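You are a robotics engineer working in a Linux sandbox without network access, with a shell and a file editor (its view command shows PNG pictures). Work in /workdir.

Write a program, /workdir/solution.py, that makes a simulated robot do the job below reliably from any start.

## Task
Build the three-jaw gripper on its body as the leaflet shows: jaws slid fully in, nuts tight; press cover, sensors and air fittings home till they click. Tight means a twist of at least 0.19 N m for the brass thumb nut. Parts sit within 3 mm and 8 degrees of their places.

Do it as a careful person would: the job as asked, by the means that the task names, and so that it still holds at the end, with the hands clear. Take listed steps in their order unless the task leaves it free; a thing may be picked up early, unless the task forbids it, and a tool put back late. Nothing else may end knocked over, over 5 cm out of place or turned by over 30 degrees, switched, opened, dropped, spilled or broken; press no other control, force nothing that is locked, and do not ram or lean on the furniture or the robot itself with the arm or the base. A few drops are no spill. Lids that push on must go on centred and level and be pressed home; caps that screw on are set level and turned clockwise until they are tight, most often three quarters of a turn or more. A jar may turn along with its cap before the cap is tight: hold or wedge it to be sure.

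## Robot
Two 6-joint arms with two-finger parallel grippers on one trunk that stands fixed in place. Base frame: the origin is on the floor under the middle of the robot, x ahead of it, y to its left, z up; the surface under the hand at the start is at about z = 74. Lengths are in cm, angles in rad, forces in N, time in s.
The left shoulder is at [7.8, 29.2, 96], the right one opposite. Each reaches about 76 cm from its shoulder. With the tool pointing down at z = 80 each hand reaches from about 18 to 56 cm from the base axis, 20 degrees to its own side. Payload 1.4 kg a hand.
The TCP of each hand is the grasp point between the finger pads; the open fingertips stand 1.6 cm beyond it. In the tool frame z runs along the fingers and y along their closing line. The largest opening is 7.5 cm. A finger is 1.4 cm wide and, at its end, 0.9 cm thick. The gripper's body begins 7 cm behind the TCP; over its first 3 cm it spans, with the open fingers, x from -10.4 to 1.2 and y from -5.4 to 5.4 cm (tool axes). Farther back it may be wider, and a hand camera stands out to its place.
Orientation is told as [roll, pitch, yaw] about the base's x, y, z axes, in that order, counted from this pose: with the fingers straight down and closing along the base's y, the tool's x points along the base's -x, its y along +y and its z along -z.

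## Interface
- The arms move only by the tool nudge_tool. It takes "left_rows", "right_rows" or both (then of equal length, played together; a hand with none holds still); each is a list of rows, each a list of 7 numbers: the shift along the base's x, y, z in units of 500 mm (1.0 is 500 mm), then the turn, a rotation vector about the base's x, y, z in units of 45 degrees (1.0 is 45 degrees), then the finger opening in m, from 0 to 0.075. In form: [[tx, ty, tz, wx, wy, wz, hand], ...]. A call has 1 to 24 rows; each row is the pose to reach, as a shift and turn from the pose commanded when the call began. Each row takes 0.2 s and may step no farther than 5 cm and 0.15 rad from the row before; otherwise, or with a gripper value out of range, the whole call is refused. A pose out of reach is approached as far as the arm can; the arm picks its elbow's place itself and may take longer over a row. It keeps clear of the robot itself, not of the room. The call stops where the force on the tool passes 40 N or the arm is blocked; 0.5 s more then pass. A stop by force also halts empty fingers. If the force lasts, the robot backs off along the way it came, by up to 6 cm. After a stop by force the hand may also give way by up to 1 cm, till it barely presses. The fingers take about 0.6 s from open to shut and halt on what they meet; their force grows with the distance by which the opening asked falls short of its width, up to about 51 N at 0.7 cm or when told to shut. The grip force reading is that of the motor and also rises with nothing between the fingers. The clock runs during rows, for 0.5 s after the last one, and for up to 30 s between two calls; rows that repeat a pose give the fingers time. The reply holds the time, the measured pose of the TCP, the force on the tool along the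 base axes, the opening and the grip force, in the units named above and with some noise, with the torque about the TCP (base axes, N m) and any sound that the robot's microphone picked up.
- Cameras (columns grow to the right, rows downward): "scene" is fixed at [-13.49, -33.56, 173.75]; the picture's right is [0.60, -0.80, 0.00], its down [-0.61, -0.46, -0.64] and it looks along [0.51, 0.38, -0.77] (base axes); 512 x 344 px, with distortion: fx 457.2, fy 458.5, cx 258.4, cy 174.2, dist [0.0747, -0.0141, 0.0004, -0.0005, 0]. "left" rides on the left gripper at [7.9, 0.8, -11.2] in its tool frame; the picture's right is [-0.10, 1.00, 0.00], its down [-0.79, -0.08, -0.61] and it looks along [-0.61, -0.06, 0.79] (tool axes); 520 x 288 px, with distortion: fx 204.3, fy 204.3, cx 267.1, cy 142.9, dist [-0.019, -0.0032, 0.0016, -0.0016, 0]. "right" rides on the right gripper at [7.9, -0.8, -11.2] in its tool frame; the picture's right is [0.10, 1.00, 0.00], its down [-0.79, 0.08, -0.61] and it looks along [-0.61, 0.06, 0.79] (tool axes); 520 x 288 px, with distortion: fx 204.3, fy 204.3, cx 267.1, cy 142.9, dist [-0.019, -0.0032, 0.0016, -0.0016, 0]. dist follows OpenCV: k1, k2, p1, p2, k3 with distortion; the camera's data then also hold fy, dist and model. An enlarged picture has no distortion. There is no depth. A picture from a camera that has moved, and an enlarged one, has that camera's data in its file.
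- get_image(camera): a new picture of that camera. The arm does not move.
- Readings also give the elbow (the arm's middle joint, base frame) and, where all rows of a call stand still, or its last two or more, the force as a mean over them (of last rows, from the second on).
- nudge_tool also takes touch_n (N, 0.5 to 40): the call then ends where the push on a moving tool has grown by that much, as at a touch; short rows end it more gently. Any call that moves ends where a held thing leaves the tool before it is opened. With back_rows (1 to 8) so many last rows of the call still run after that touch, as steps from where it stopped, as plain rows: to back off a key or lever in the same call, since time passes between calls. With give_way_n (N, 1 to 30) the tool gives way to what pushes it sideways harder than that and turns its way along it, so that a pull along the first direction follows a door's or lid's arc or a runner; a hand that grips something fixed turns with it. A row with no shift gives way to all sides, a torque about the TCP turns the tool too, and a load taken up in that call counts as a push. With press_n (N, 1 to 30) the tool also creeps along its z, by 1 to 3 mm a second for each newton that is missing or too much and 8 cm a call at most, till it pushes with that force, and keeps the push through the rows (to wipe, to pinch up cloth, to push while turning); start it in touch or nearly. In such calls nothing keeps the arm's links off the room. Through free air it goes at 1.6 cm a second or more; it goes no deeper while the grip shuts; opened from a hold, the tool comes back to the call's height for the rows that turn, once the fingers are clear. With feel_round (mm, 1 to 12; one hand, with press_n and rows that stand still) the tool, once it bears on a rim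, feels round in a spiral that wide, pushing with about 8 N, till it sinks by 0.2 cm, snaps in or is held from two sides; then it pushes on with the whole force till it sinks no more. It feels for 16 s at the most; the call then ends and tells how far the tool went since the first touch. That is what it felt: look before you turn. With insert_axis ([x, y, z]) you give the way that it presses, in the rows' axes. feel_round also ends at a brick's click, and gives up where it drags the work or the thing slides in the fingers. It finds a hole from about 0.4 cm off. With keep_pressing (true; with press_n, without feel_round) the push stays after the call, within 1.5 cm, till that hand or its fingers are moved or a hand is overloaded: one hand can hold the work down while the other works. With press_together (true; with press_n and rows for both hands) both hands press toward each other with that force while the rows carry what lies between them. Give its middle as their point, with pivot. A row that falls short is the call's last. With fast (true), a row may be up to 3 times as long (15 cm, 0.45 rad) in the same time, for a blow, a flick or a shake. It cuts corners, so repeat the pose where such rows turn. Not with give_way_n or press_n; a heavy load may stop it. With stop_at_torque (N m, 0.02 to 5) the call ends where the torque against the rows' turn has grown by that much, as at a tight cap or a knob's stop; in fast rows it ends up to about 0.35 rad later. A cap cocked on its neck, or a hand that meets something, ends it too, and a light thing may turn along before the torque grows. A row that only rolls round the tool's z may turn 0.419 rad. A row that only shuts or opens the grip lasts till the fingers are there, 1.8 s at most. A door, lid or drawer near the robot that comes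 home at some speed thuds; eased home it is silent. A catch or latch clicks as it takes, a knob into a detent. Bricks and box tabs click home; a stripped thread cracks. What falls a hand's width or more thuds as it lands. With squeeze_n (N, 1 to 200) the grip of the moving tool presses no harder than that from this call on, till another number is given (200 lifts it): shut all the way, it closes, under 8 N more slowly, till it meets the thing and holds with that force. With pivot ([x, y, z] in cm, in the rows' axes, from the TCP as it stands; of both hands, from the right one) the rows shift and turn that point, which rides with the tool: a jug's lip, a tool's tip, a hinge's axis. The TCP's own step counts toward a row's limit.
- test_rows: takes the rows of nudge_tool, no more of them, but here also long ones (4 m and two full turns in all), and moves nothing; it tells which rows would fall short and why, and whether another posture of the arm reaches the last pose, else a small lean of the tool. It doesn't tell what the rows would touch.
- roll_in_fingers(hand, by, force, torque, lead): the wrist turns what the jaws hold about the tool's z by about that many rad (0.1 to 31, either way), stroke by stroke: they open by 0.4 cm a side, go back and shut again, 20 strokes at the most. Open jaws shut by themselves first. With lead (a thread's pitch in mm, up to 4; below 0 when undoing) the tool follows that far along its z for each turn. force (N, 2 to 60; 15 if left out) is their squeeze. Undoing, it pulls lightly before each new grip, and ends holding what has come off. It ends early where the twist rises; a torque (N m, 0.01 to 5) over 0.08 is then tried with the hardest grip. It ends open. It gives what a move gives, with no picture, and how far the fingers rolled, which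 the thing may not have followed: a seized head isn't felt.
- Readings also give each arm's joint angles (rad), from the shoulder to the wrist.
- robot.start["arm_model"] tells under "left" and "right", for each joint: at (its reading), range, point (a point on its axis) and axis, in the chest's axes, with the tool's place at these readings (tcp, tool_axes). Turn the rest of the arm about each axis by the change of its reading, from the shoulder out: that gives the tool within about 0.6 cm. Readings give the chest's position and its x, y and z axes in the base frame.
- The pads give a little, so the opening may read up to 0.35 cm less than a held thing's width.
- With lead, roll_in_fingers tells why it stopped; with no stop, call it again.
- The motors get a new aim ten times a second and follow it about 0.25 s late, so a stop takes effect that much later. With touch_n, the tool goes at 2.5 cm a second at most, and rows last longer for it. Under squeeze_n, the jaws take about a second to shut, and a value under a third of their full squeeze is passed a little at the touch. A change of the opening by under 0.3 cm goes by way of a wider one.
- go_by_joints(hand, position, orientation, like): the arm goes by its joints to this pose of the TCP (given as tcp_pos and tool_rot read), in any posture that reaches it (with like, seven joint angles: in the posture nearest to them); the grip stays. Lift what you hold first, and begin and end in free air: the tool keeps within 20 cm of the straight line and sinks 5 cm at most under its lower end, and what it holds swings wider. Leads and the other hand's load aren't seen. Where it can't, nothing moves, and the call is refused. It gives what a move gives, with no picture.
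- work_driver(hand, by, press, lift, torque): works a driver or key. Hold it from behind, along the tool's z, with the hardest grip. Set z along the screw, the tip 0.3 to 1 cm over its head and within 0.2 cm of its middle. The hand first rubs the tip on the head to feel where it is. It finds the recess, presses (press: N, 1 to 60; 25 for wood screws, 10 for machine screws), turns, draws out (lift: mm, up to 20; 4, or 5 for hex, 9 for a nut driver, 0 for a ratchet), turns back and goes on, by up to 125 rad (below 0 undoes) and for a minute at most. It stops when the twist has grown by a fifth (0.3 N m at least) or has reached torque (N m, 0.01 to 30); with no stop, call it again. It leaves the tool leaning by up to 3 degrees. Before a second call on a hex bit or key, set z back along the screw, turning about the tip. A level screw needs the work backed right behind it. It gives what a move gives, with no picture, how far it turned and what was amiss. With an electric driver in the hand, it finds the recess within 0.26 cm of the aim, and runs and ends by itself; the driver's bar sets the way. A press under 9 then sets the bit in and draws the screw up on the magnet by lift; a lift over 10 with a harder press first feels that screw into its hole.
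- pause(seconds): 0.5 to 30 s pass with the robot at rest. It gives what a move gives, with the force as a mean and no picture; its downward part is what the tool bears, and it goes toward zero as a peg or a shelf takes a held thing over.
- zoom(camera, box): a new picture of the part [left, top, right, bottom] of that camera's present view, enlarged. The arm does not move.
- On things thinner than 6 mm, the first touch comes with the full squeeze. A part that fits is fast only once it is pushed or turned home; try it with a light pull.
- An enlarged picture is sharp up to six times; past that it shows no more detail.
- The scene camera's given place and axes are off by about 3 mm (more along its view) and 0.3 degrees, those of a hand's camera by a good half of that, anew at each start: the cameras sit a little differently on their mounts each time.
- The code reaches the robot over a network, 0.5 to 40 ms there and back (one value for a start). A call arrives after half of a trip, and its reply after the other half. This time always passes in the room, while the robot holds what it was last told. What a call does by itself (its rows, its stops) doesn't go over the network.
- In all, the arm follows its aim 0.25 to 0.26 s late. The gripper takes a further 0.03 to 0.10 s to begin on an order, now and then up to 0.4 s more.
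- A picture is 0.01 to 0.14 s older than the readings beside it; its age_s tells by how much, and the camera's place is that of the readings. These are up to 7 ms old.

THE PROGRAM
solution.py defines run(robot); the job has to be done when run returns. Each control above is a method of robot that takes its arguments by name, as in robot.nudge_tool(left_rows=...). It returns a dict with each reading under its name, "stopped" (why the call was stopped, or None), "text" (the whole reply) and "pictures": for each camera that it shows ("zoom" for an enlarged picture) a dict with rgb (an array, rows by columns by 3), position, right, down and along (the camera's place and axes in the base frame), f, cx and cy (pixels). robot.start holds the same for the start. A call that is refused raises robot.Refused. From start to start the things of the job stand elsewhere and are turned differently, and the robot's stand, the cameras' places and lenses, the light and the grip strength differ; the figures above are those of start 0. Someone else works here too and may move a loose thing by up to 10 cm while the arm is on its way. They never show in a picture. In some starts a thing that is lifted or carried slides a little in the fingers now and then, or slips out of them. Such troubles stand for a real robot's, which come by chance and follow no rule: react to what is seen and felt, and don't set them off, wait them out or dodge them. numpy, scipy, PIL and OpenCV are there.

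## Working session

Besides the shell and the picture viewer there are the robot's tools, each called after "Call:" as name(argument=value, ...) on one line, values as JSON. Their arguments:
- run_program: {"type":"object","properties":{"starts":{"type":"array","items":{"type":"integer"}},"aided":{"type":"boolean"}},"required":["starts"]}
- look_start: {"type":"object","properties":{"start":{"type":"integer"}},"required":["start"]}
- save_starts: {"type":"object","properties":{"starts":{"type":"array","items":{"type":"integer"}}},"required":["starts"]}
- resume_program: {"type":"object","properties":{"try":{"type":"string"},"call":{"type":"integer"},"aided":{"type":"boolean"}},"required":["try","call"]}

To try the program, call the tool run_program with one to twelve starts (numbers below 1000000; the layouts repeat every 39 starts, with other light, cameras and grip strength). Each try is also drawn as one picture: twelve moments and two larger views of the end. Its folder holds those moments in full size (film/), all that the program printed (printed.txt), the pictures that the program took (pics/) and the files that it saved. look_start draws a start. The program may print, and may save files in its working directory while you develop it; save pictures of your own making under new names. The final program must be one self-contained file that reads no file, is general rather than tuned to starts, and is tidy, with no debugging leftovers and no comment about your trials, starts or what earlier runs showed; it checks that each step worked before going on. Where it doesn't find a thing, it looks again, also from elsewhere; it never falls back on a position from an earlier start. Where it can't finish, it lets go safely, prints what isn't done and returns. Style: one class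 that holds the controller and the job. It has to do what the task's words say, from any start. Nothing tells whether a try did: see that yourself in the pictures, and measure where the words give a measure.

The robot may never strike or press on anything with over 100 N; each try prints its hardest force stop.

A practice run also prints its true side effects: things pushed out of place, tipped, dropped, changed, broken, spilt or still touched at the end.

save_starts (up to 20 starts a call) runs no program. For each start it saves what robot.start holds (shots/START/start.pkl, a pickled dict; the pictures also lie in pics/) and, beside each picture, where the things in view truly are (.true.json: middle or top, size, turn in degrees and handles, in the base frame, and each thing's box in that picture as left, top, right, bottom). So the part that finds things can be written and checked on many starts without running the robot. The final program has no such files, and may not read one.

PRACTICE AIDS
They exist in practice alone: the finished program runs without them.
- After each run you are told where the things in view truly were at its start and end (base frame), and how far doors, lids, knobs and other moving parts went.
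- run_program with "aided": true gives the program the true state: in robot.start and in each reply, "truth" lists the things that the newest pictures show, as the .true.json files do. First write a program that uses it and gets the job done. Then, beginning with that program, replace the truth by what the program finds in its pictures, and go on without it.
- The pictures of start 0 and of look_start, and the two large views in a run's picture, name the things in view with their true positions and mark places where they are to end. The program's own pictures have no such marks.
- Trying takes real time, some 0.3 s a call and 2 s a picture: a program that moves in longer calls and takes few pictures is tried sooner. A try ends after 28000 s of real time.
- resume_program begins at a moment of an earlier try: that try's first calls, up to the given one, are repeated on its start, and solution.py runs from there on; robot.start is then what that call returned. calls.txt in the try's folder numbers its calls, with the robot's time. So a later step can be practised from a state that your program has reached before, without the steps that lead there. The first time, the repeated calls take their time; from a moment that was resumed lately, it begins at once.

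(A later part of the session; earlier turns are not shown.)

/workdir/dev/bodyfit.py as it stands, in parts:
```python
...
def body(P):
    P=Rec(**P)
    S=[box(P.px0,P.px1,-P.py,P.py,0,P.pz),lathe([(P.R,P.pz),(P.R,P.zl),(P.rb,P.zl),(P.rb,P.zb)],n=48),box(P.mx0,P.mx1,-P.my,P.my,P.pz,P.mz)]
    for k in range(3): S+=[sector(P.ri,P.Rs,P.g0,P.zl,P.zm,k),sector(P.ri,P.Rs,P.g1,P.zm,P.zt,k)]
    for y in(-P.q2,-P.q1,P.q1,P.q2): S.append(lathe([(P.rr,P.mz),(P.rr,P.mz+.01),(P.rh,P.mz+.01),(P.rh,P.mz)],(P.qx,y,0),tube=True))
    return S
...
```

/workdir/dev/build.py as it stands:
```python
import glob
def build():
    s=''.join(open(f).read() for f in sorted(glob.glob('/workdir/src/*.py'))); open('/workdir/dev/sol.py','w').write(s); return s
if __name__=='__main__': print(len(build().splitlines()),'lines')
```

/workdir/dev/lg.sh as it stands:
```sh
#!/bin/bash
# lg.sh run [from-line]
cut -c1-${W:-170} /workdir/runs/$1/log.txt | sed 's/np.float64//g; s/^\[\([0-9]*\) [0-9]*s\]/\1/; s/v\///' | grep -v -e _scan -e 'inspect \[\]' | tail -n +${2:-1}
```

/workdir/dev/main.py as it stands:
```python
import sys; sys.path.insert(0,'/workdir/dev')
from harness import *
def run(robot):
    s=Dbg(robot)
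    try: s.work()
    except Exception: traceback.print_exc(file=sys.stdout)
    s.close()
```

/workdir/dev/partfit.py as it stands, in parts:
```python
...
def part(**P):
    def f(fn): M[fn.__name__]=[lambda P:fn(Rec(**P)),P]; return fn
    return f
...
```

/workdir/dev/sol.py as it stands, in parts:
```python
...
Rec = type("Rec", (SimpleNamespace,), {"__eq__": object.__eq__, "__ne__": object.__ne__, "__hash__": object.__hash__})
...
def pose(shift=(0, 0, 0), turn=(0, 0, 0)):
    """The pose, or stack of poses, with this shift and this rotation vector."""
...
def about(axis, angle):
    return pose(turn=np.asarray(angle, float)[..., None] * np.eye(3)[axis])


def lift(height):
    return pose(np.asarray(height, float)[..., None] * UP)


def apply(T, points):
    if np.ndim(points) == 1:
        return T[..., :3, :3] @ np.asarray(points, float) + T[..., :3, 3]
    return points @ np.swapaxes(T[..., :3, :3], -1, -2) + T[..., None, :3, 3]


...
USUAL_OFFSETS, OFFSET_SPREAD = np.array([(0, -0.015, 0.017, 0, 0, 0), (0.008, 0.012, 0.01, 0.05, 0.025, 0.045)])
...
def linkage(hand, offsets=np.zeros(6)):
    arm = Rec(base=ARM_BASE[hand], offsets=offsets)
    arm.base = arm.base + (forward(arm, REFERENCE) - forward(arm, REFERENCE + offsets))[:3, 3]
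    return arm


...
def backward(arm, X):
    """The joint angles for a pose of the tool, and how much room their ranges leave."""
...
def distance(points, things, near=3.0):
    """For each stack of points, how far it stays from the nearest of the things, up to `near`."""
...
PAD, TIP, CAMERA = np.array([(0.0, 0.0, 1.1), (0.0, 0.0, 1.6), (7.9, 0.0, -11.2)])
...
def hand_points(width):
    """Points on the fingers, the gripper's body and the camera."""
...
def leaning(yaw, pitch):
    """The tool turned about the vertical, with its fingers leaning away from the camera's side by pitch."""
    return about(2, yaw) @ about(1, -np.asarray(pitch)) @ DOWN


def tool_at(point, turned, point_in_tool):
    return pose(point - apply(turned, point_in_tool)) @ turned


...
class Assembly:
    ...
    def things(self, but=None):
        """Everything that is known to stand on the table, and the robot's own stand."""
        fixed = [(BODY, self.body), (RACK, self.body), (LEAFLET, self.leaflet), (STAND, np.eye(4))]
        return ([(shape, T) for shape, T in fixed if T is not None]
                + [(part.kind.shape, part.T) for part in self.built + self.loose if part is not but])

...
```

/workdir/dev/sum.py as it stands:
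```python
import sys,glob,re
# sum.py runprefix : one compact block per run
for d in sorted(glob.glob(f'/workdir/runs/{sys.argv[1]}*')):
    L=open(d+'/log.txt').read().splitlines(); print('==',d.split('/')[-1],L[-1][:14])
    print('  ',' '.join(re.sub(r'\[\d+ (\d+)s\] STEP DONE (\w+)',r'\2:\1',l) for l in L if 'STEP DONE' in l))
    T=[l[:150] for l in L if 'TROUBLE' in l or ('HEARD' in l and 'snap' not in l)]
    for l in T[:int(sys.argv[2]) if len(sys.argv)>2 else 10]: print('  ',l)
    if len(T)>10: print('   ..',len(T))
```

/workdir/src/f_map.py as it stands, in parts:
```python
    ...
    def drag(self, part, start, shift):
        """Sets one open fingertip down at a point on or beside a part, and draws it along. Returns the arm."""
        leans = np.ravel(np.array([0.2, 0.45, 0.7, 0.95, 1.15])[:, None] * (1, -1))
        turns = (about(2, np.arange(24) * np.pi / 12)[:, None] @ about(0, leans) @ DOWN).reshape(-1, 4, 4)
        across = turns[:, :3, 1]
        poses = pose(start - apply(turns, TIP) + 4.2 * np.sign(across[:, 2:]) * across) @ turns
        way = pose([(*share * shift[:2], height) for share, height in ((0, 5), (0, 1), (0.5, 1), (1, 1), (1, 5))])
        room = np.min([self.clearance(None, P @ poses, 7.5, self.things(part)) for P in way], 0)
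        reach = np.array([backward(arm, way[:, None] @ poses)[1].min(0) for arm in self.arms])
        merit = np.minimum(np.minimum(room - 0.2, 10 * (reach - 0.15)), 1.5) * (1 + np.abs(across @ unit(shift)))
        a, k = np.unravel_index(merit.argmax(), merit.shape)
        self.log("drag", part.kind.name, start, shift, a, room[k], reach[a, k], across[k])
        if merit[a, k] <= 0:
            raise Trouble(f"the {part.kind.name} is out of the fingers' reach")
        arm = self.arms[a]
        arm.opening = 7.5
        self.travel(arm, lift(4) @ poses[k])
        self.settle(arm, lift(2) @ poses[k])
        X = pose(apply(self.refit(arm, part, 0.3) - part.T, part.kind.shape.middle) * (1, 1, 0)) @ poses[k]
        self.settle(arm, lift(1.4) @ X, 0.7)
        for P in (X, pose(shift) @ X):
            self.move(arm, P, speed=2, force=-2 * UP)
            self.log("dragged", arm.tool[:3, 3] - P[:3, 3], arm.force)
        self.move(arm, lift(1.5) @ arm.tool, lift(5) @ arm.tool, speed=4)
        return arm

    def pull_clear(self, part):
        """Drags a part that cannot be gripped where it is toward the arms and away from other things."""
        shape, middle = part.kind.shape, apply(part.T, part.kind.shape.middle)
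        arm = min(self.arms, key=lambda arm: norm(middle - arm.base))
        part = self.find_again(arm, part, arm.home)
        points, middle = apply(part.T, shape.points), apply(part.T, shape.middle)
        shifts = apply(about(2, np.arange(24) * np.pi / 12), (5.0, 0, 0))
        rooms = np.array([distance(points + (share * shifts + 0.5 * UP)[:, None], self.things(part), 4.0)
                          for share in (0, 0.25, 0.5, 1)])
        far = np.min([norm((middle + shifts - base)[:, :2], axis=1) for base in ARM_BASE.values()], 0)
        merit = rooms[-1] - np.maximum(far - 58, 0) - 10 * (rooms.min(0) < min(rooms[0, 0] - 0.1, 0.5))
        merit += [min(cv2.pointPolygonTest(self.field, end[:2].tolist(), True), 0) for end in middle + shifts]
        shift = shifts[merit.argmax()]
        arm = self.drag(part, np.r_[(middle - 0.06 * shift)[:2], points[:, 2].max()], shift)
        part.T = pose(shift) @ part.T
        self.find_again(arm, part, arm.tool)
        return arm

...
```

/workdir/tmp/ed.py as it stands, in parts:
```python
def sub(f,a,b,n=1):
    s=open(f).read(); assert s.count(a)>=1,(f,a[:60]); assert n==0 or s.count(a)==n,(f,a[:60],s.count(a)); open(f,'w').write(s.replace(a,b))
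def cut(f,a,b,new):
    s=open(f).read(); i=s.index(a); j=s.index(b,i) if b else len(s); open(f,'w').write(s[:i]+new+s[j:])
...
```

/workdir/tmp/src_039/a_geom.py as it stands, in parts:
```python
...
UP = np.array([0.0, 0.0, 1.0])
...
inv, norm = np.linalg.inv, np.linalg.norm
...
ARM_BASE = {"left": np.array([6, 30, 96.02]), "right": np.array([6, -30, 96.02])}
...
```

View /workdir/runs/041_start92/film.png

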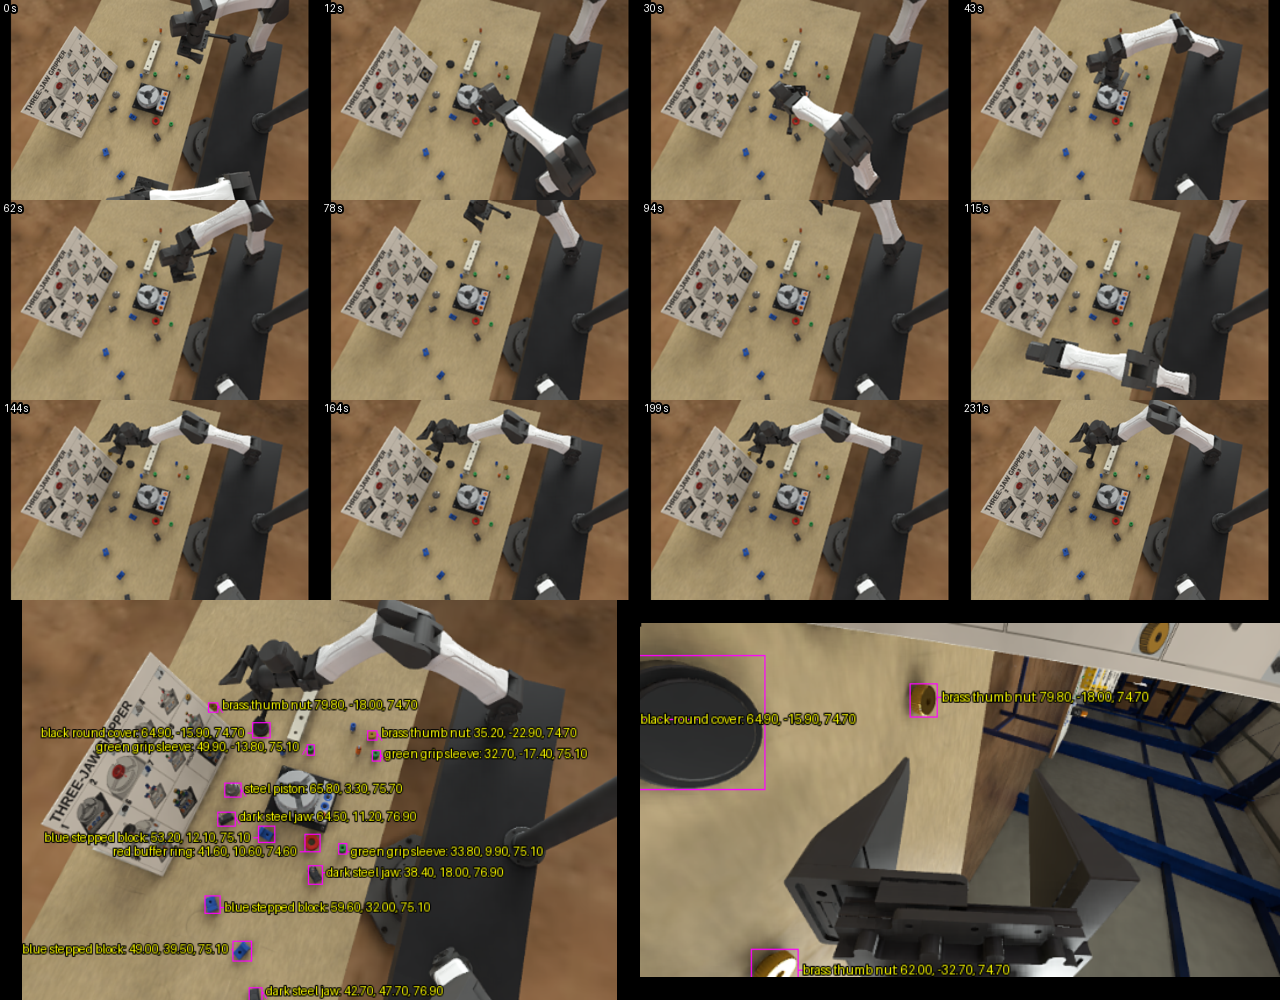

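```bash
cd /workdir && python3 dev/build.py >/dev/null; cat > tmp/far.py <<'E'
import sys; sys.path.insert(0,'/workdir/dev')
from sol import *
arm=Rec(**vars(linkage('right',USUAL_OFFSETS[0])))
for nut in ([77.9,-18.7],[79.0,-18.7]):
  mid=np.array([*nut,74.9]); az=np.arctan2(*(mid-arm.base)[1::-1])
  Y,P,R=np.meshgrid(az+np.linspace(-.6,.6,13),np.arange(.8,1.35,.03),np.arange(-1.2,1.21,.08),indexing='ij')
  turns=leaning(Y.ravel(),P.ravel())@about(2,R.ravel())
  X=tool_at(mid,turns,np.array([0,0,1.2]))
  hp=hand_points(3.4); tips=hp[:,2]>0.7
  low=apply(X,hp[hp[:,2]>-6])[...,2].min(1)
  up=np.maximum(74.08-low,0); X=lift(up)@X
  room=backward(arm,X)[1]; cam=apply(X,CAMERA)[:,2]-74; body=apply(X,hp[hp[:,2]<=-6])[...,2].min(1)-74
  tilt=np.degrees(np.arcsin(np.abs(X[:,2,1])))
  for rr in (0.05,0.1,0.15):
    for cc in (-0.8,0,0.5):
      ok=(room>rr)&(body>cc)
      if ok.any():
        k=np.where(ok,tilt+30*up,999).argmin()
        print(nut,rr,cc,'tilt %.0f up %.2f cam %.1f body %.1f'%(tilt[k],up[k],cam[k],body[k]),'ypr',np.degrees([Y.ravel()[k]-az,P.ravel()[k],R.ravel()[k]]).round(),backward(arm,X[k])[0].round(2))
      else: print(nut,rr,cc,'none')
E
python3 tmp/far.py
```

```text
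[77.9, -18.7] 0.05 -0.8 tilt 30 up 1.11 cam 3.2 body -0.4 ypr [ 11.  58. -37.] [ 0.16  1.51  0.26 -2.77  0.17  0.75]
[77.9, -18.7] 0.05 0 tilt 37 up 1.27 cam 4.5 body 0.8 ypr [ 11.  56. -46.] [ 0.16  1.53  0.22 -2.72  0.16  0.91]
[77.9, -18.7] 0.05 0.5 tilt 37 up 1.27 cam 4.5 body 0.8 ypr [ 11.  56. -46.] [ 0.16  1.53  0.22 -2.72  0.16  0.91]
[77.9, -18.7] 0.1 -0.8 tilt 35 up 1.23 cam 3.3 body -0.4 ypr [  0.  60. -41.] [ 0.2   1.5   0.32 -2.86 -0.04  0.7 ]
[77.9, -18.7] 0.1 0 tilt 37 up 1.29 cam 4.1 body 0.4 ypr [ 11.  58. -46.] [ 0.16  1.48  0.34 -2.82  0.16  0.9 ]
[77.9, -18.7] 0.1 0.5 tilt 41 up 1.37 cam 4.6 body 0.8 ypr [ 11.  58. -50.] [ 0.17  1.46  0.38 -2.84  0.16  0.98]
[77.9, -18.7] 0.15 -0.8 tilt 38 up 1.32 cam 3.7 body -0.0 ypr [ 11.  60. -46.] [ 0.16  1.45  0.43 -2.91  0.17  0.9 ]
[77.9, -18.7] 0.15 0 tilt 42 up 1.40 cam 4.2 body 0.4 ypr [  6.  60. -50.] [ 0.19  1.45  0.43 -2.92  0.06  0.91]
[77.9, -18.7] 0.15 0.5 tilt 45 up 1.46 cam 4.7 body 0.9 ypr [ 11.  60. -55.] [ 0.17  1.43  0.48 -2.94  0.16  1.06]
[79.0, -18.7] 0.05 -0.8 tilt 39 up 1.34 cam 3.4 body -0.4 ypr [  6.  61. -46.] [ 0.18  1.55  0.25 -2.86  0.06  0.83]
[79.0, -18.7] 0.05 0 tilt 43 up 1.42 cam 3.9 body 0.0 ypr [  6.  61. -50.] [ 0.19  1.53  0.28 -2.88  0.06  0.91]
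[79.0, -18.7] 0.05 0.5 tilt 45 up 1.46 cam 4.7 body 0.9 ypr [ 11.  60. -55.] [ 0.17  1.54  0.26 -2.83  0.16  1.06]
[79.0, -18.7] 0.1 -0.8 tilt 43 up 1.44 cam 3.5 body -0.3 ypr [  6.  63. -50.] [ 0.19  1.5   0.37 -2.97  0.06  0.91]
[79.0, -18.7] 0.1 0 tilt 46 up 1.48 cam 4.4 body 0.5 ypr [ 11.  61. -55.] [ 0.16  1.5   0.35 -2.92  0.17  1.05]
[79.0, -18.7] 0.1 0.5 tilt 46 up 1.48 cam 4.4 body 0.5 ypr [ 11.  61. -55.] [ 0.16  1.5   0.35 -2.92  0.17  1.05]
[79.0, -18.7] 0.15 -0.8 tilt 44 up 1.46 cam 3.1 body -0.8 ypr [  6.  65. -50.] [ 0.19  1.49  0.43 -3.05  0.06  0.91]
[79.0, -18.7] 0.15 0 tilt 47 up 1.51 cam 4.0 body 0.1 ypr [ 11.  63. -55.] [ 0.16  1.48  0.42 -3.    0.17  1.05]
[79.0, -18.7] 0.15 0.5 tilt 50 up 1.56 cam 4.5 body 0.7 ypr [ 11.  63. -60.] [ 0.17  1.47  0.45 -3.01  0.17  1.13]
```

```bash
cd /workdir/tmp && cat ed.py && cat > p51.py <<'E'
from ed import *
cut(F,'''        shifts = apply(about(2, np.arange(24) * np.pi / 12), (5.0, 0, 0))''','''        part.T = pose(shift) @ part.T''','''        ways = apply(about(2, np.arange(24) * np.pi / 12), (1.0, 0, 0))
        starts = middle - ways * (((middle - points) @ ways.T).max(0) + 0.7)[:, None]
        starts[:, 2], things = min(points[:, 2].max(), points[:, 2].min() + 1.4), self.things(part)
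        rooms = np.array([distance(points + (far * ways + 0.5 * UP)[:, None], things, 4.0) for far in (0, 1.5, 3, 6)])
        blocked = (rooms.min(0) < min(rooms[0, 0] - 0.1, 0.5)) | (distance(starts[:, None], things) < 0.9)
        far = np.min([norm((middle + 6 * ways - base)[:, :2], axis=1) for base in ARM_BASE.values()], 0)
        outside = [min(cv2.pointPolygonTest(self.field, end[:2].tolist(), True), 0) for end in middle + 6 * ways]
        k = np.argmax(rooms[-1] - np.maximum(far - 58, 0) - 10 * blocked + outside)
        arm = self.drag(part, starts[k], 6.5 * ways[k])
''')
sub(F,'part.T = pose(shift) @ part.T','part.T = pose(6 * ways[k]) @ part.T')
sub(F,'10 * (reach - 0.15)), 1.5)','10 * (reach - 0.1)), 1.5)')
E
python3 p51.py; cd ..; sed -n '/def pull_clear/,/def show/p' src/f_map.py
```

```text
def sub(f,a,b,n=1):
    s=open(f).read(); assert s.count(a)>=1,(f,a[:60]); assert n==0 or s.count(a)==n,(f,a[:60],s.count(a)); open(f,'w').write(s.replace(a,b))
def cut(f,a,b,new):
    s=open(f).read(); i=s.index(a); j=s.index(b,i) if b else len(s); open(f,'w').write(s[:i]+new+s[j:])
A,B,C,D,E,F,G,H=['/workdir/src/'+x for x in 'a_geom.py b_parts.py c_vision.py d_detect.py e_robot.py f_map.py g_skills.py h_job.py'.split()]
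    def pull_clear(self, part):
        """Drags a part that cannot be gripped where it is toward the arms and away from other things."""
        shape, middle = part.kind.shape, apply(part.T, part.kind.shape.middle)
        arm = min(self.arms, key=lambda arm: norm(middle - arm.base))
        part = self.find_again(arm, part, arm.home)
        points, middle = apply(part.T, shape.points), apply(part.T, shape.middle)
        ways = apply(about(2, np.arange(24) * np.pi / 12), (1.0, 0, 0))
        starts = middle - ways * (((middle - points) @ ways.T).max(0) + 0.7)[:, None]
        starts[:, 2], things = min(points[:, 2].max(), points[:, 2].min() + 1.4), self.things(part)
        rooms = np.array([distance(points + (far * ways + 0.5 * UP)[:, None], things, 4.0) for far in (0, 1.5, 3, 6)])
        blocked = (rooms.min(0) < min(rooms[0, 0] - 0.1, 0.5)) | (distance(starts[:, None], things) < 0.9)
        far = np.min([norm((middle + 6 * ways - base)[:, :2], axis=1) for base in ARM_BASE.values()], 0)
        outside = [min(cv2.pointPolygonTest(self.field, end[:2].tolist(), True), 0) for end in middle + 6 * ways]
        k = np.argmax(rooms[-1] - np.maximum(far - 58, 0) - 10 * blocked + outside)
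        arm = self.drag(part, starts[k], 6.5 * ways[k])
        part.T = pose(6 * ways[k]) @ part.T
        self.find_again(arm, part, arm.tool)
        return arm

    def show(self, *a):
```

```bash
cd /workdir && python3 dev/build.py && cp dev/dragtest.py solution.py
```

```text
2065 lines
```

Call:
run_program(starts=[92,53,14])

```text
start 92: the program ran to its end; ended at 190 s after 169 calls; force stops 0; side effects: none; picture: runs/042_start92/film.png
truly, at the start (base frame, cm): red buffer ring middle [41.6, 10.6, 74.6], turned -136.0 degrees; steel piston middle [65.8, 3.3, 75.7], turned 47.0 degrees; dark steel jaw middle [38.4, 18.0, 76.9], turned -43.0 degrees; blue stepped block middle [59.6, 32.0, 75.1], turned 131.0 degrees; green grip sleeve middle [32.7, -17.4, 75.1], turned -73.0 degrees; dark steel jaw middle [42.7, 47.7, 76.9], turned 122.0 degrees; blue stepped block middle [49.0, 39.5, 75.1], turned -115.0 degrees; green grip sleeve middle [49.9, -13.8, 75.1], turned 18.0 degrees; dark steel jaw middle [64.5, 11.2, 76.9], turned 49.0 degrees; blue stepped block middle [53.2, 12.1, 75.1], turned -11.0 degrees; green grip sleeve middle [33.8, 9.9, 75.1], turned -62.0 degrees; black round cover middle [64.9, -15.9, 74.7], turned -66.0 degrees; brass thumb nut middle [35.2, -22.9, 74.7], turned -86.0 degrees; brass thumb nut middle [77.9, -18.7, 74.7], turned -38.0 degrees; brass thumb nut middle [62.0, -32.7, 74.7], turned -107.0 degrees; orange sensor middle [55.0, -40.1, 76.7], turned -155.0 degrees
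truly, at the end (base frame, cm): red buffer ring middle [41.6, 10.6, 74.6], turned -136.0 degrees; steel piston middle [65.8, 3.3, 75.7], turned 47.0 degrees; dark steel jaw middle [38.4, 18.0, 76.9], turned -43.0 degrees; blue stepped block middle [59.6, 32.0, 75.1], turned 131.0 degrees; green grip sleeve middle [32.7, -17.4, 75.1], turned -73.0 degrees; dark steel jaw middle [42.7, 47.7, 76.9], turned 122.0 degrees; blue stepped block middle [49.0, 39.5, 75.1], turned -115.0 degrees; green grip sleeve middle [49.9, -13.8, 75.1], turned 18.0 degrees; dark steel jaw middle [64.5, 11.2, 76.9], turned 49.0 degrees; blue stepped block middle [53.2, 12.1, 75.1], turned -11.0 degrees; green grip sleeve middle [33.8, 9.9, 75.1], turned -62.0 degrees; black round cover middle [64.9, -15.9, 74.7], turned -66.0 degrees; brass thumb nut middle [35.2, -22.9, 74.7], turned -86.0 degrees; brass thumb nut middle [43.7, -32.1, 74.7], turned 29.0 degrees; brass thumb nut middle [62.0, -32.7, 74.7], turned -107.0 degrees; orange sensor middle [55.0, -40.1, 76.7], turned -155.0 degrees
real 293 cpu 48

start 53: the program ran to its end; ended at 181 s after 154 calls; force stops 0; side effects: none; picture: runs/042_start53/film.png
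truly, at the start (base frame, cm): red buffer ring middle [41.6, 10.6, 74.6], turned -136.0 degrees; steel piston middle [65.8, 3.3, 75.7], turned 47.0 degrees; dark steel jaw middle [38.4, 18.0, 76.9], turned -43.0 degrees; blue stepped block middle [59.6, 32.0, 75.1], turned 131.0 degrees; green grip sleeve middle [32.7, -17.4, 75.1], turned -73.0 degrees; dark steel jaw middle [42.7, 47.7, 76.9], turned 122.0 degrees; blue stepped block middle [49.0, 39.5, 75.1], turned -115.0 degrees; green grip sleeve middle [49.9, -13.8, 75.1], turned 18.0 degrees; dark steel jaw middle [64.5, 11.2, 76.9], turned 49.0 degrees; blue stepped block middle [53.2, 12.1, 75.1], turned -11.0 degrees; green grip sleeve middle [33.8, 9.9, 75.1], turned -62.0 degrees; black round cover middle [64.9, -15.9, 74.7], turned -66.0 degrees; brass thumb nut middle [35.2, -22.9, 74.7], turned -86.0 degrees; brass thumb nut middle [77.9, -18.7, 74.7], turned -38.0 degrees; brass thumb nut middle [62.0, -32.7, 74.7], turned -107.0 degrees; orange sensor middle [55.0, -40.1, 76.7], turned -155.0 degrees
truly, at the end (base frame, cm): red buffer ring middle [41.6, 10.6, 74.6], turned -136.0 degrees; steel piston middle [65.8, 3.3, 75.7], turned 47.0 degrees; dark steel jaw middle [38.4, 18.0, 76.9], turned -43.0 degrees; blue stepped block middle [59.6, 32.0, 75.1], turned 131.0 degrees; green grip sleeve middle [32.7, -17.4, 75.1], turned -73.0 degrees; dark steel jaw middle [42.7, 47.7, 76.9], turned 122.0 degrees; blue stepped block middle [49.0, 39.5, 75.1], turned -115.0 degrees; green grip sleeve middle [49.9, -13.8, 75.1], turned 18.0 degrees; dark steel jaw middle [64.5, 11.2, 76.9], turned 49.0 degrees; blue stepped block middle [53.2, 12.1, 75.1], turned -11.0 degrees; green grip sleeve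 middle [33.8, 9.9, 75.1], turned -62.0 degrees; black round cover middle [64.9, -15.9, 74.7], turned -66.0 degrees; brass thumb nut middle [35.2, -22.9, 74.7], turned -86.0 degrees; brass thumb nut middle [43.9, -32.1, 74.7], turned 20.0 degrees; brass thumb nut middle [62.0, -32.7, 74.7], turned -107.0 degrees; orange sensor middle [55.0, -40.1, 76.7], turned -155.0 degrees
real 273 cpu 43

start 14: the program ran to its end; ended at 222 s after 178 calls; force stops 0; side effects: none; picture: runs/042_start14/film.png
truly, at the start (base frame, cm): red buffer ring middle [41.6, 10.6, 74.6], turned -136.0 degrees; steel piston middle [65.8, 3.3, 75.7], turned 47.0 degrees; dark steel jaw middle [38.4, 18.0, 76.9], turned -43.0 degrees; blue stepped block middle [59.6, 32.0, 75.1], turned 131.0 degrees; green grip sleeve middle [32.7, -17.4, 75.1], turned -73.0 degrees; dark steel jaw middle [42.7, 47.7, 76.9], turned 122.0 degrees; blue stepped block middle [49.0, 39.5, 75.1], turned -115.0 degrees; green grip sleeve middle [49.9, -13.8, 75.1], turned 18.0 degrees; dark steel jaw middle [64.5, 11.2, 76.9], turned 49.0 degrees; blue stepped block middle [53.2, 12.1, 75.1], turned -11.0 degrees; green grip sleeve middle [33.8, 9.9, 75.1], turned -62.0 degrees; black round cover middle [64.9, -15.9, 74.7], turned -66.0 degrees; brass thumb nut middle [35.2, -22.9, 74.7], turned -86.0 degrees; brass thumb nut middle [77.9, -18.7, 74.7], turned -38.0 degrees; brass thumb nut middle [62.0, -32.7, 74.7], turned -107.0 degrees; orange sensor middle [55.0, -40.1, 76.7], turned -155.0 degrees
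truly, at the end (base frame, cm): red buffer ring middle [41.6, 10.6, 74.6], turned -136.0 degrees; steel piston middle [65.8, 3.3, 75.7], turned 47.0 degrees; dark steel jaw middle [38.4, 18.0, 76.9], turned -43.0 degrees; blue stepped block middle [59.6, 32.0, 75.1], turned 131.0 degrees; green grip sleeve middle [32.7, -17.4, 75.1], turned -73.0 degrees; dark steel jaw middle [42.7, 47.7, 76.9], turned 122.0 degrees; blue stepped block middle [49.0, 39.5, 75.1], turned -115.0 degrees; green grip sleeve middle [49.9, -13.8, 75.1], turned 18.0 degrees; dark steel jaw middle [64.5, 11.2, 76.9], turned 49.0 degrees; blue stepped block middle [53.2, 12.1, 75.1], turned -11.0 degrees; green grip sleeve middle [33.8, 9.9, 75.1], turned -62.0 degrees; black round cover middle [64.9, -15.9, 74.7], turned -66.0 degrees; brass thumb nut middle [35.2, -22.9, 74.7], turned -86.0 degrees; brass thumb nut middle [33.7, 1.5, 74.7], turned 72.0 degrees; brass thumb nut middle [62.0, -32.7, 74.7], turned -107.0 degrees; orange sensor middle [55.0, -40.1, 76.7], turned -155.0 degrees
real 330 cpu 50
```

```bash
cd /workdir && for r in 92 53 14; do W=150 dev/lg.sh 042_start$r | sed -n '/plan nut/,$p' | grep -E 'plan|drag|TROUBLE|gripped|SHORT' | head -20; echo; done; python3 dev/release.py
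```

```text
124 plan nut None
131 drag nut [ 79.912 -18.413  74.919] [-6.279 -1.682  0.   ] 1 1.939 0.15 [ 0.408 -0.     0.913]
138 dragged [ 0.025 -0.113 -0.117] [-18.5  -1.9   6.9]
139 dragged [ 0.104 -0.039  0.203] [10.6  1.3 -4.3]
144 plan nut ((5.8980225335771355), 'right', array([ 71.601, -20.26 ,  73.576]), array([ 44., -32.,  74.]))
158 gripped nut right 2.34 2.4 pitch 40.941

109 plan nut None
115 drag nut [ 79.807 -18.278  74.991] [-6.279 -1.682  0.   ] 1 2.012 0.151 [ 0.408 -0.     0.913]
122 dragged [-0.04  -0.028 -0.07 ] [-10.   -0.8   6.2]
123 dragged [0.105 0.053 0.186] [ 7.3  1.6 -0.6]
128 plan nut ((3.13869940751973), 'right', array([ 71.39 , -19.964,  73.811]), array([ 44., -32.,  74.]))
143 gripped nut right 2.34 2.4 pitch 40.488

114 plan nut None
120 drag nut [ 79.856 -18.328  75.091] [-6.279 -1.682  0.   ] 1 2.111 0.152 [ 0.408 -0.     0.913]
127 dragged [-0.03  -0.084 -0.134] [-15.   -1.4   7.1]
128 dragged [0.212 0.051 0.098] [ 7.8  1.5 -1. ]
133 plan nut None
137 drag nut [ 73.632 -19.116  75.143] [-5.629 -3.25   0.   ] 1 2.433 0.282 [0.562 0.151 0.813]
143 dragged [-0.139  0.017 -0.205] [-3.  -0.4  1.9]
144 dragged [ 0.219  0.228 -0.094] [7.4 1.1 0. ]
150 plan nut ((1.322676959304969), 'right', array([ 66.145, -22.758,  73.759]), array([34.,  2., 74.]))
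165 gripped nut right 2.37 2.4 pitch 35.138

2024 lines; long: []
unused def run
unused def __init__
```

```bash
cd /workdir && grep -h real runs/039_*/printed.txt | tr '\n' ' '; nproc; python3 dev/sum.py 039 | cut -c1-200 | head -70; python3 - <<'E'
import glob,re,collections
c=collections.defaultdict(list)
for d in sorted(glob.glob('/workdir/runs/*_start*')):
    n=int(d.split('start')[-1]); r=d.split('/')[-1][:3]
    try: t=open(d+'/printed.txt').read()
    except: t=''
    if 'built' in t or 'Not finished' in t: c[n%39].append(r+('+' if 'is built' in t else '-'))
for k in range(39): print(k,c[k],end='; ')
E
```

```text
real 3907 cpu 313 real 3762 cpu 270 real 3414 cpu 249 real 488 cpu 57 real 3442 cpu 549 real 3455 cpu 245 real 3846 cpu 286 real 3900 cpu 270 real 3691 cpu 255 real 3629 cpu 260 real 3847 cpu 283 real 3223 cpu 284 2
== 039_start66 [1423 1959s] S
   ring:140 piston:237 jaw:379 cover:417 block:648 sleeve:768 nut:1702 fitting:1770 sensor:1946 nut:1959
   [148 159s] TROUBLE the robot's stand is in the way to the piston
   [370 447s] TROUBLE the right hand does not get to its place
   [390 470s] TROUBLE the right hand does not get to its place
   [1250 1802s] TROUBLE no sensor is found that can be gripped
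   [1255 1805s] TROUBLE no sensor is found that can be gripped
   [1290 1833s] TROUBLE no sensor is found that can be gripped
   [1299 1838s] TROUBLE no sensor is found that can be gripped
   [1333 1856s] TROUBLE no sensor is found that can be gripped
   [1347 1863s] TROUBLE no sensor is found that can be gripped
== 039_start78 [1366 1951s] S
   ring:136 piston:172 jaw:310 cover:346 block:566 sleeve:682 nut:1754 fitting:1828 sensor:1913 nut:1951
== 039_start79 [1214 1702s] S
   ring:139 piston:173 jaw:379 cover:423 block:537 sleeve:650 nut:1548 fitting:1623 sensor:1692 nut:1702
== 039_start80 [293 274s] TRO
   
   [141 142s] TROUBLE the ring cannot be gripped again
   [149 148s] TROUBLE the ring cannot be gripped again
   [163 160s] TROUBLE the ring cannot be gripped again
   [177 173s] TROUBLE the ring cannot be gripped again
   [191 186s] TROUBLE the ring cannot be gripped again
   [199 193s] TROUBLE the ring cannot be gripped again
   [213 206s] TROUBLE the ring cannot be gripped again
   [220 212s] TROUBLE the ring cannot be gripped again
   [228 218s] TROUBLE the ring cannot be gripped again
   [242 231s] TROUBLE the ring cannot be gripped again
   .. 16
== 039_start81 [2072 1998s] T
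   ring:146 piston:176 jaw:314 cover:357 block:486
   [534 601s] TROUBLE no sleeve is found that can be gripped
   [605 667s] TROUBLE no sleeve is found that can be gripped
   [670 723s] TROUBLE no sleeve is found that can be gripped
   [732 780s] TROUBLE no sleeve is found that can be gripped
   [798 835s] TROUBLE no sleeve is found that can be gripped
   [870 894s] TROUBLE no sleeve is found that can be gripped
   [934 952s] TROUBLE no sleeve is found that can be gripped
   [941 958s] TROUBLE no sleeve is found that can be gripped
   [997 1014s] TROUBLE no sleeve is found that can be gripped
   [1060 1070s] TROUBLE no sleeve is found that can be gripped
   .. 29
== 039_start82 [1200 1757s] S
   ring:140 piston:170 jaw:359 cover:395 block:536 sleeve:643 nut:1578 fitting:1659 sensor:1741 nut:1757
== 039_start84 [1372 2006s] S
   ring:142 piston:183 jaw:358 cover:397 block:618 sleeve:738 nut:1819 fitting:1889 sensor:1966 nut:2006
== 039_start86 [1360 1979s] S
   ring:144 piston:181 jaw:552 cover:599 block:734 sleeve:844 nut:1809 fitting:1893 sensor:1968 nut:1979
   [349 466s] TROUBLE the jaw does not enter its slot
== 039_start87 [1279 1820s] S
   ring:146 piston:176 jaw:360 cover:398 block:518 sleeve:648 nut:1608 fitting:1689 sensor:1807 nut:1820
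   [1175 1704s] TROUBLE the sensor has been moved
   [1234 1769s] TROUBLE the left arm was stopped: stopped in row 4 (left hand): the force on the tool passed its limit at 40 N (the readings are from aft
== 039_start89 [1209 1743s] S
   ring:144 piston:187 jaw:321 cover:362 block:486 sleeve:604 nut:1568 fitting:1649 sensor:1724 nut:1743
   [307 359s] HEARD pop
== 039_start90 [1354 1946s] S
   ring:134 piston:170 jaw:343 cover:391 block:608 sleeve:712 nut:1743 fitting:1821 sensor:1922 nut:1946
   [763 1030s] TROUBLE the nut cannot be gripped as planned
   [1269 1838s] TROUBLE the sensor has been moved
== 039_start92 [1313 1611s] T
   ring:151 piston:215 jaw:355 cover:403 block:635 sleeve:743
   [1021 1407s] TROUBLE no nut is found that can be gripped
   [1027 1412s] TROUBLE no nut is found that can be gripped
   [1075 1453s] TROUBLE no nut is found that can be gripped
   [1082 1456s] TROUBLE no nut is found that can be gripped
   [1096 1464s] TROUBLE no nut is found that can be gripped
   [1104 1470s] TROUBLE no nut is found that can be gripped
   [1116 1479s] TROUBLE no nut is found that can be gripped
   [1123 1483s] TROUBLE no nut is found that can be gripped
   [1139 1494s] TROUBLE no nut is found that can be gripped
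0 ['030+', '039+']; 1 ['030-', '033+', '039+']; 2 ['030+', '039-']; 3 ['039-']; 4 ['039+']; 5 ['038+']; 6 ['039+']; 7 ['038+']; 8 ['039+']; 9 ['039+']; 10 ['038+']; 11 ['039+']; 12 ['030+', '039+']; 13 ['036+']; 14 ['039-']; 15 []; 16 ['038+']; 17 []; 18 []; 19 []; 20 []; 21 ['036+']; 22 []; 23 []; 24 []; 25 []; 26 ['036+', '038+']; 27 ['039+']; 28 []; 29 []; 30 []; 31 []; 32 ['038+']; 33 []; 34 []; 35 ['038+']; 36 ['038+']; 37 []; 38 ['038+']; 
```

```bash
cd /workdir && cp -r src tmp/src_043 && cp dev/main.py solution.py
```

```text
(no output)
```

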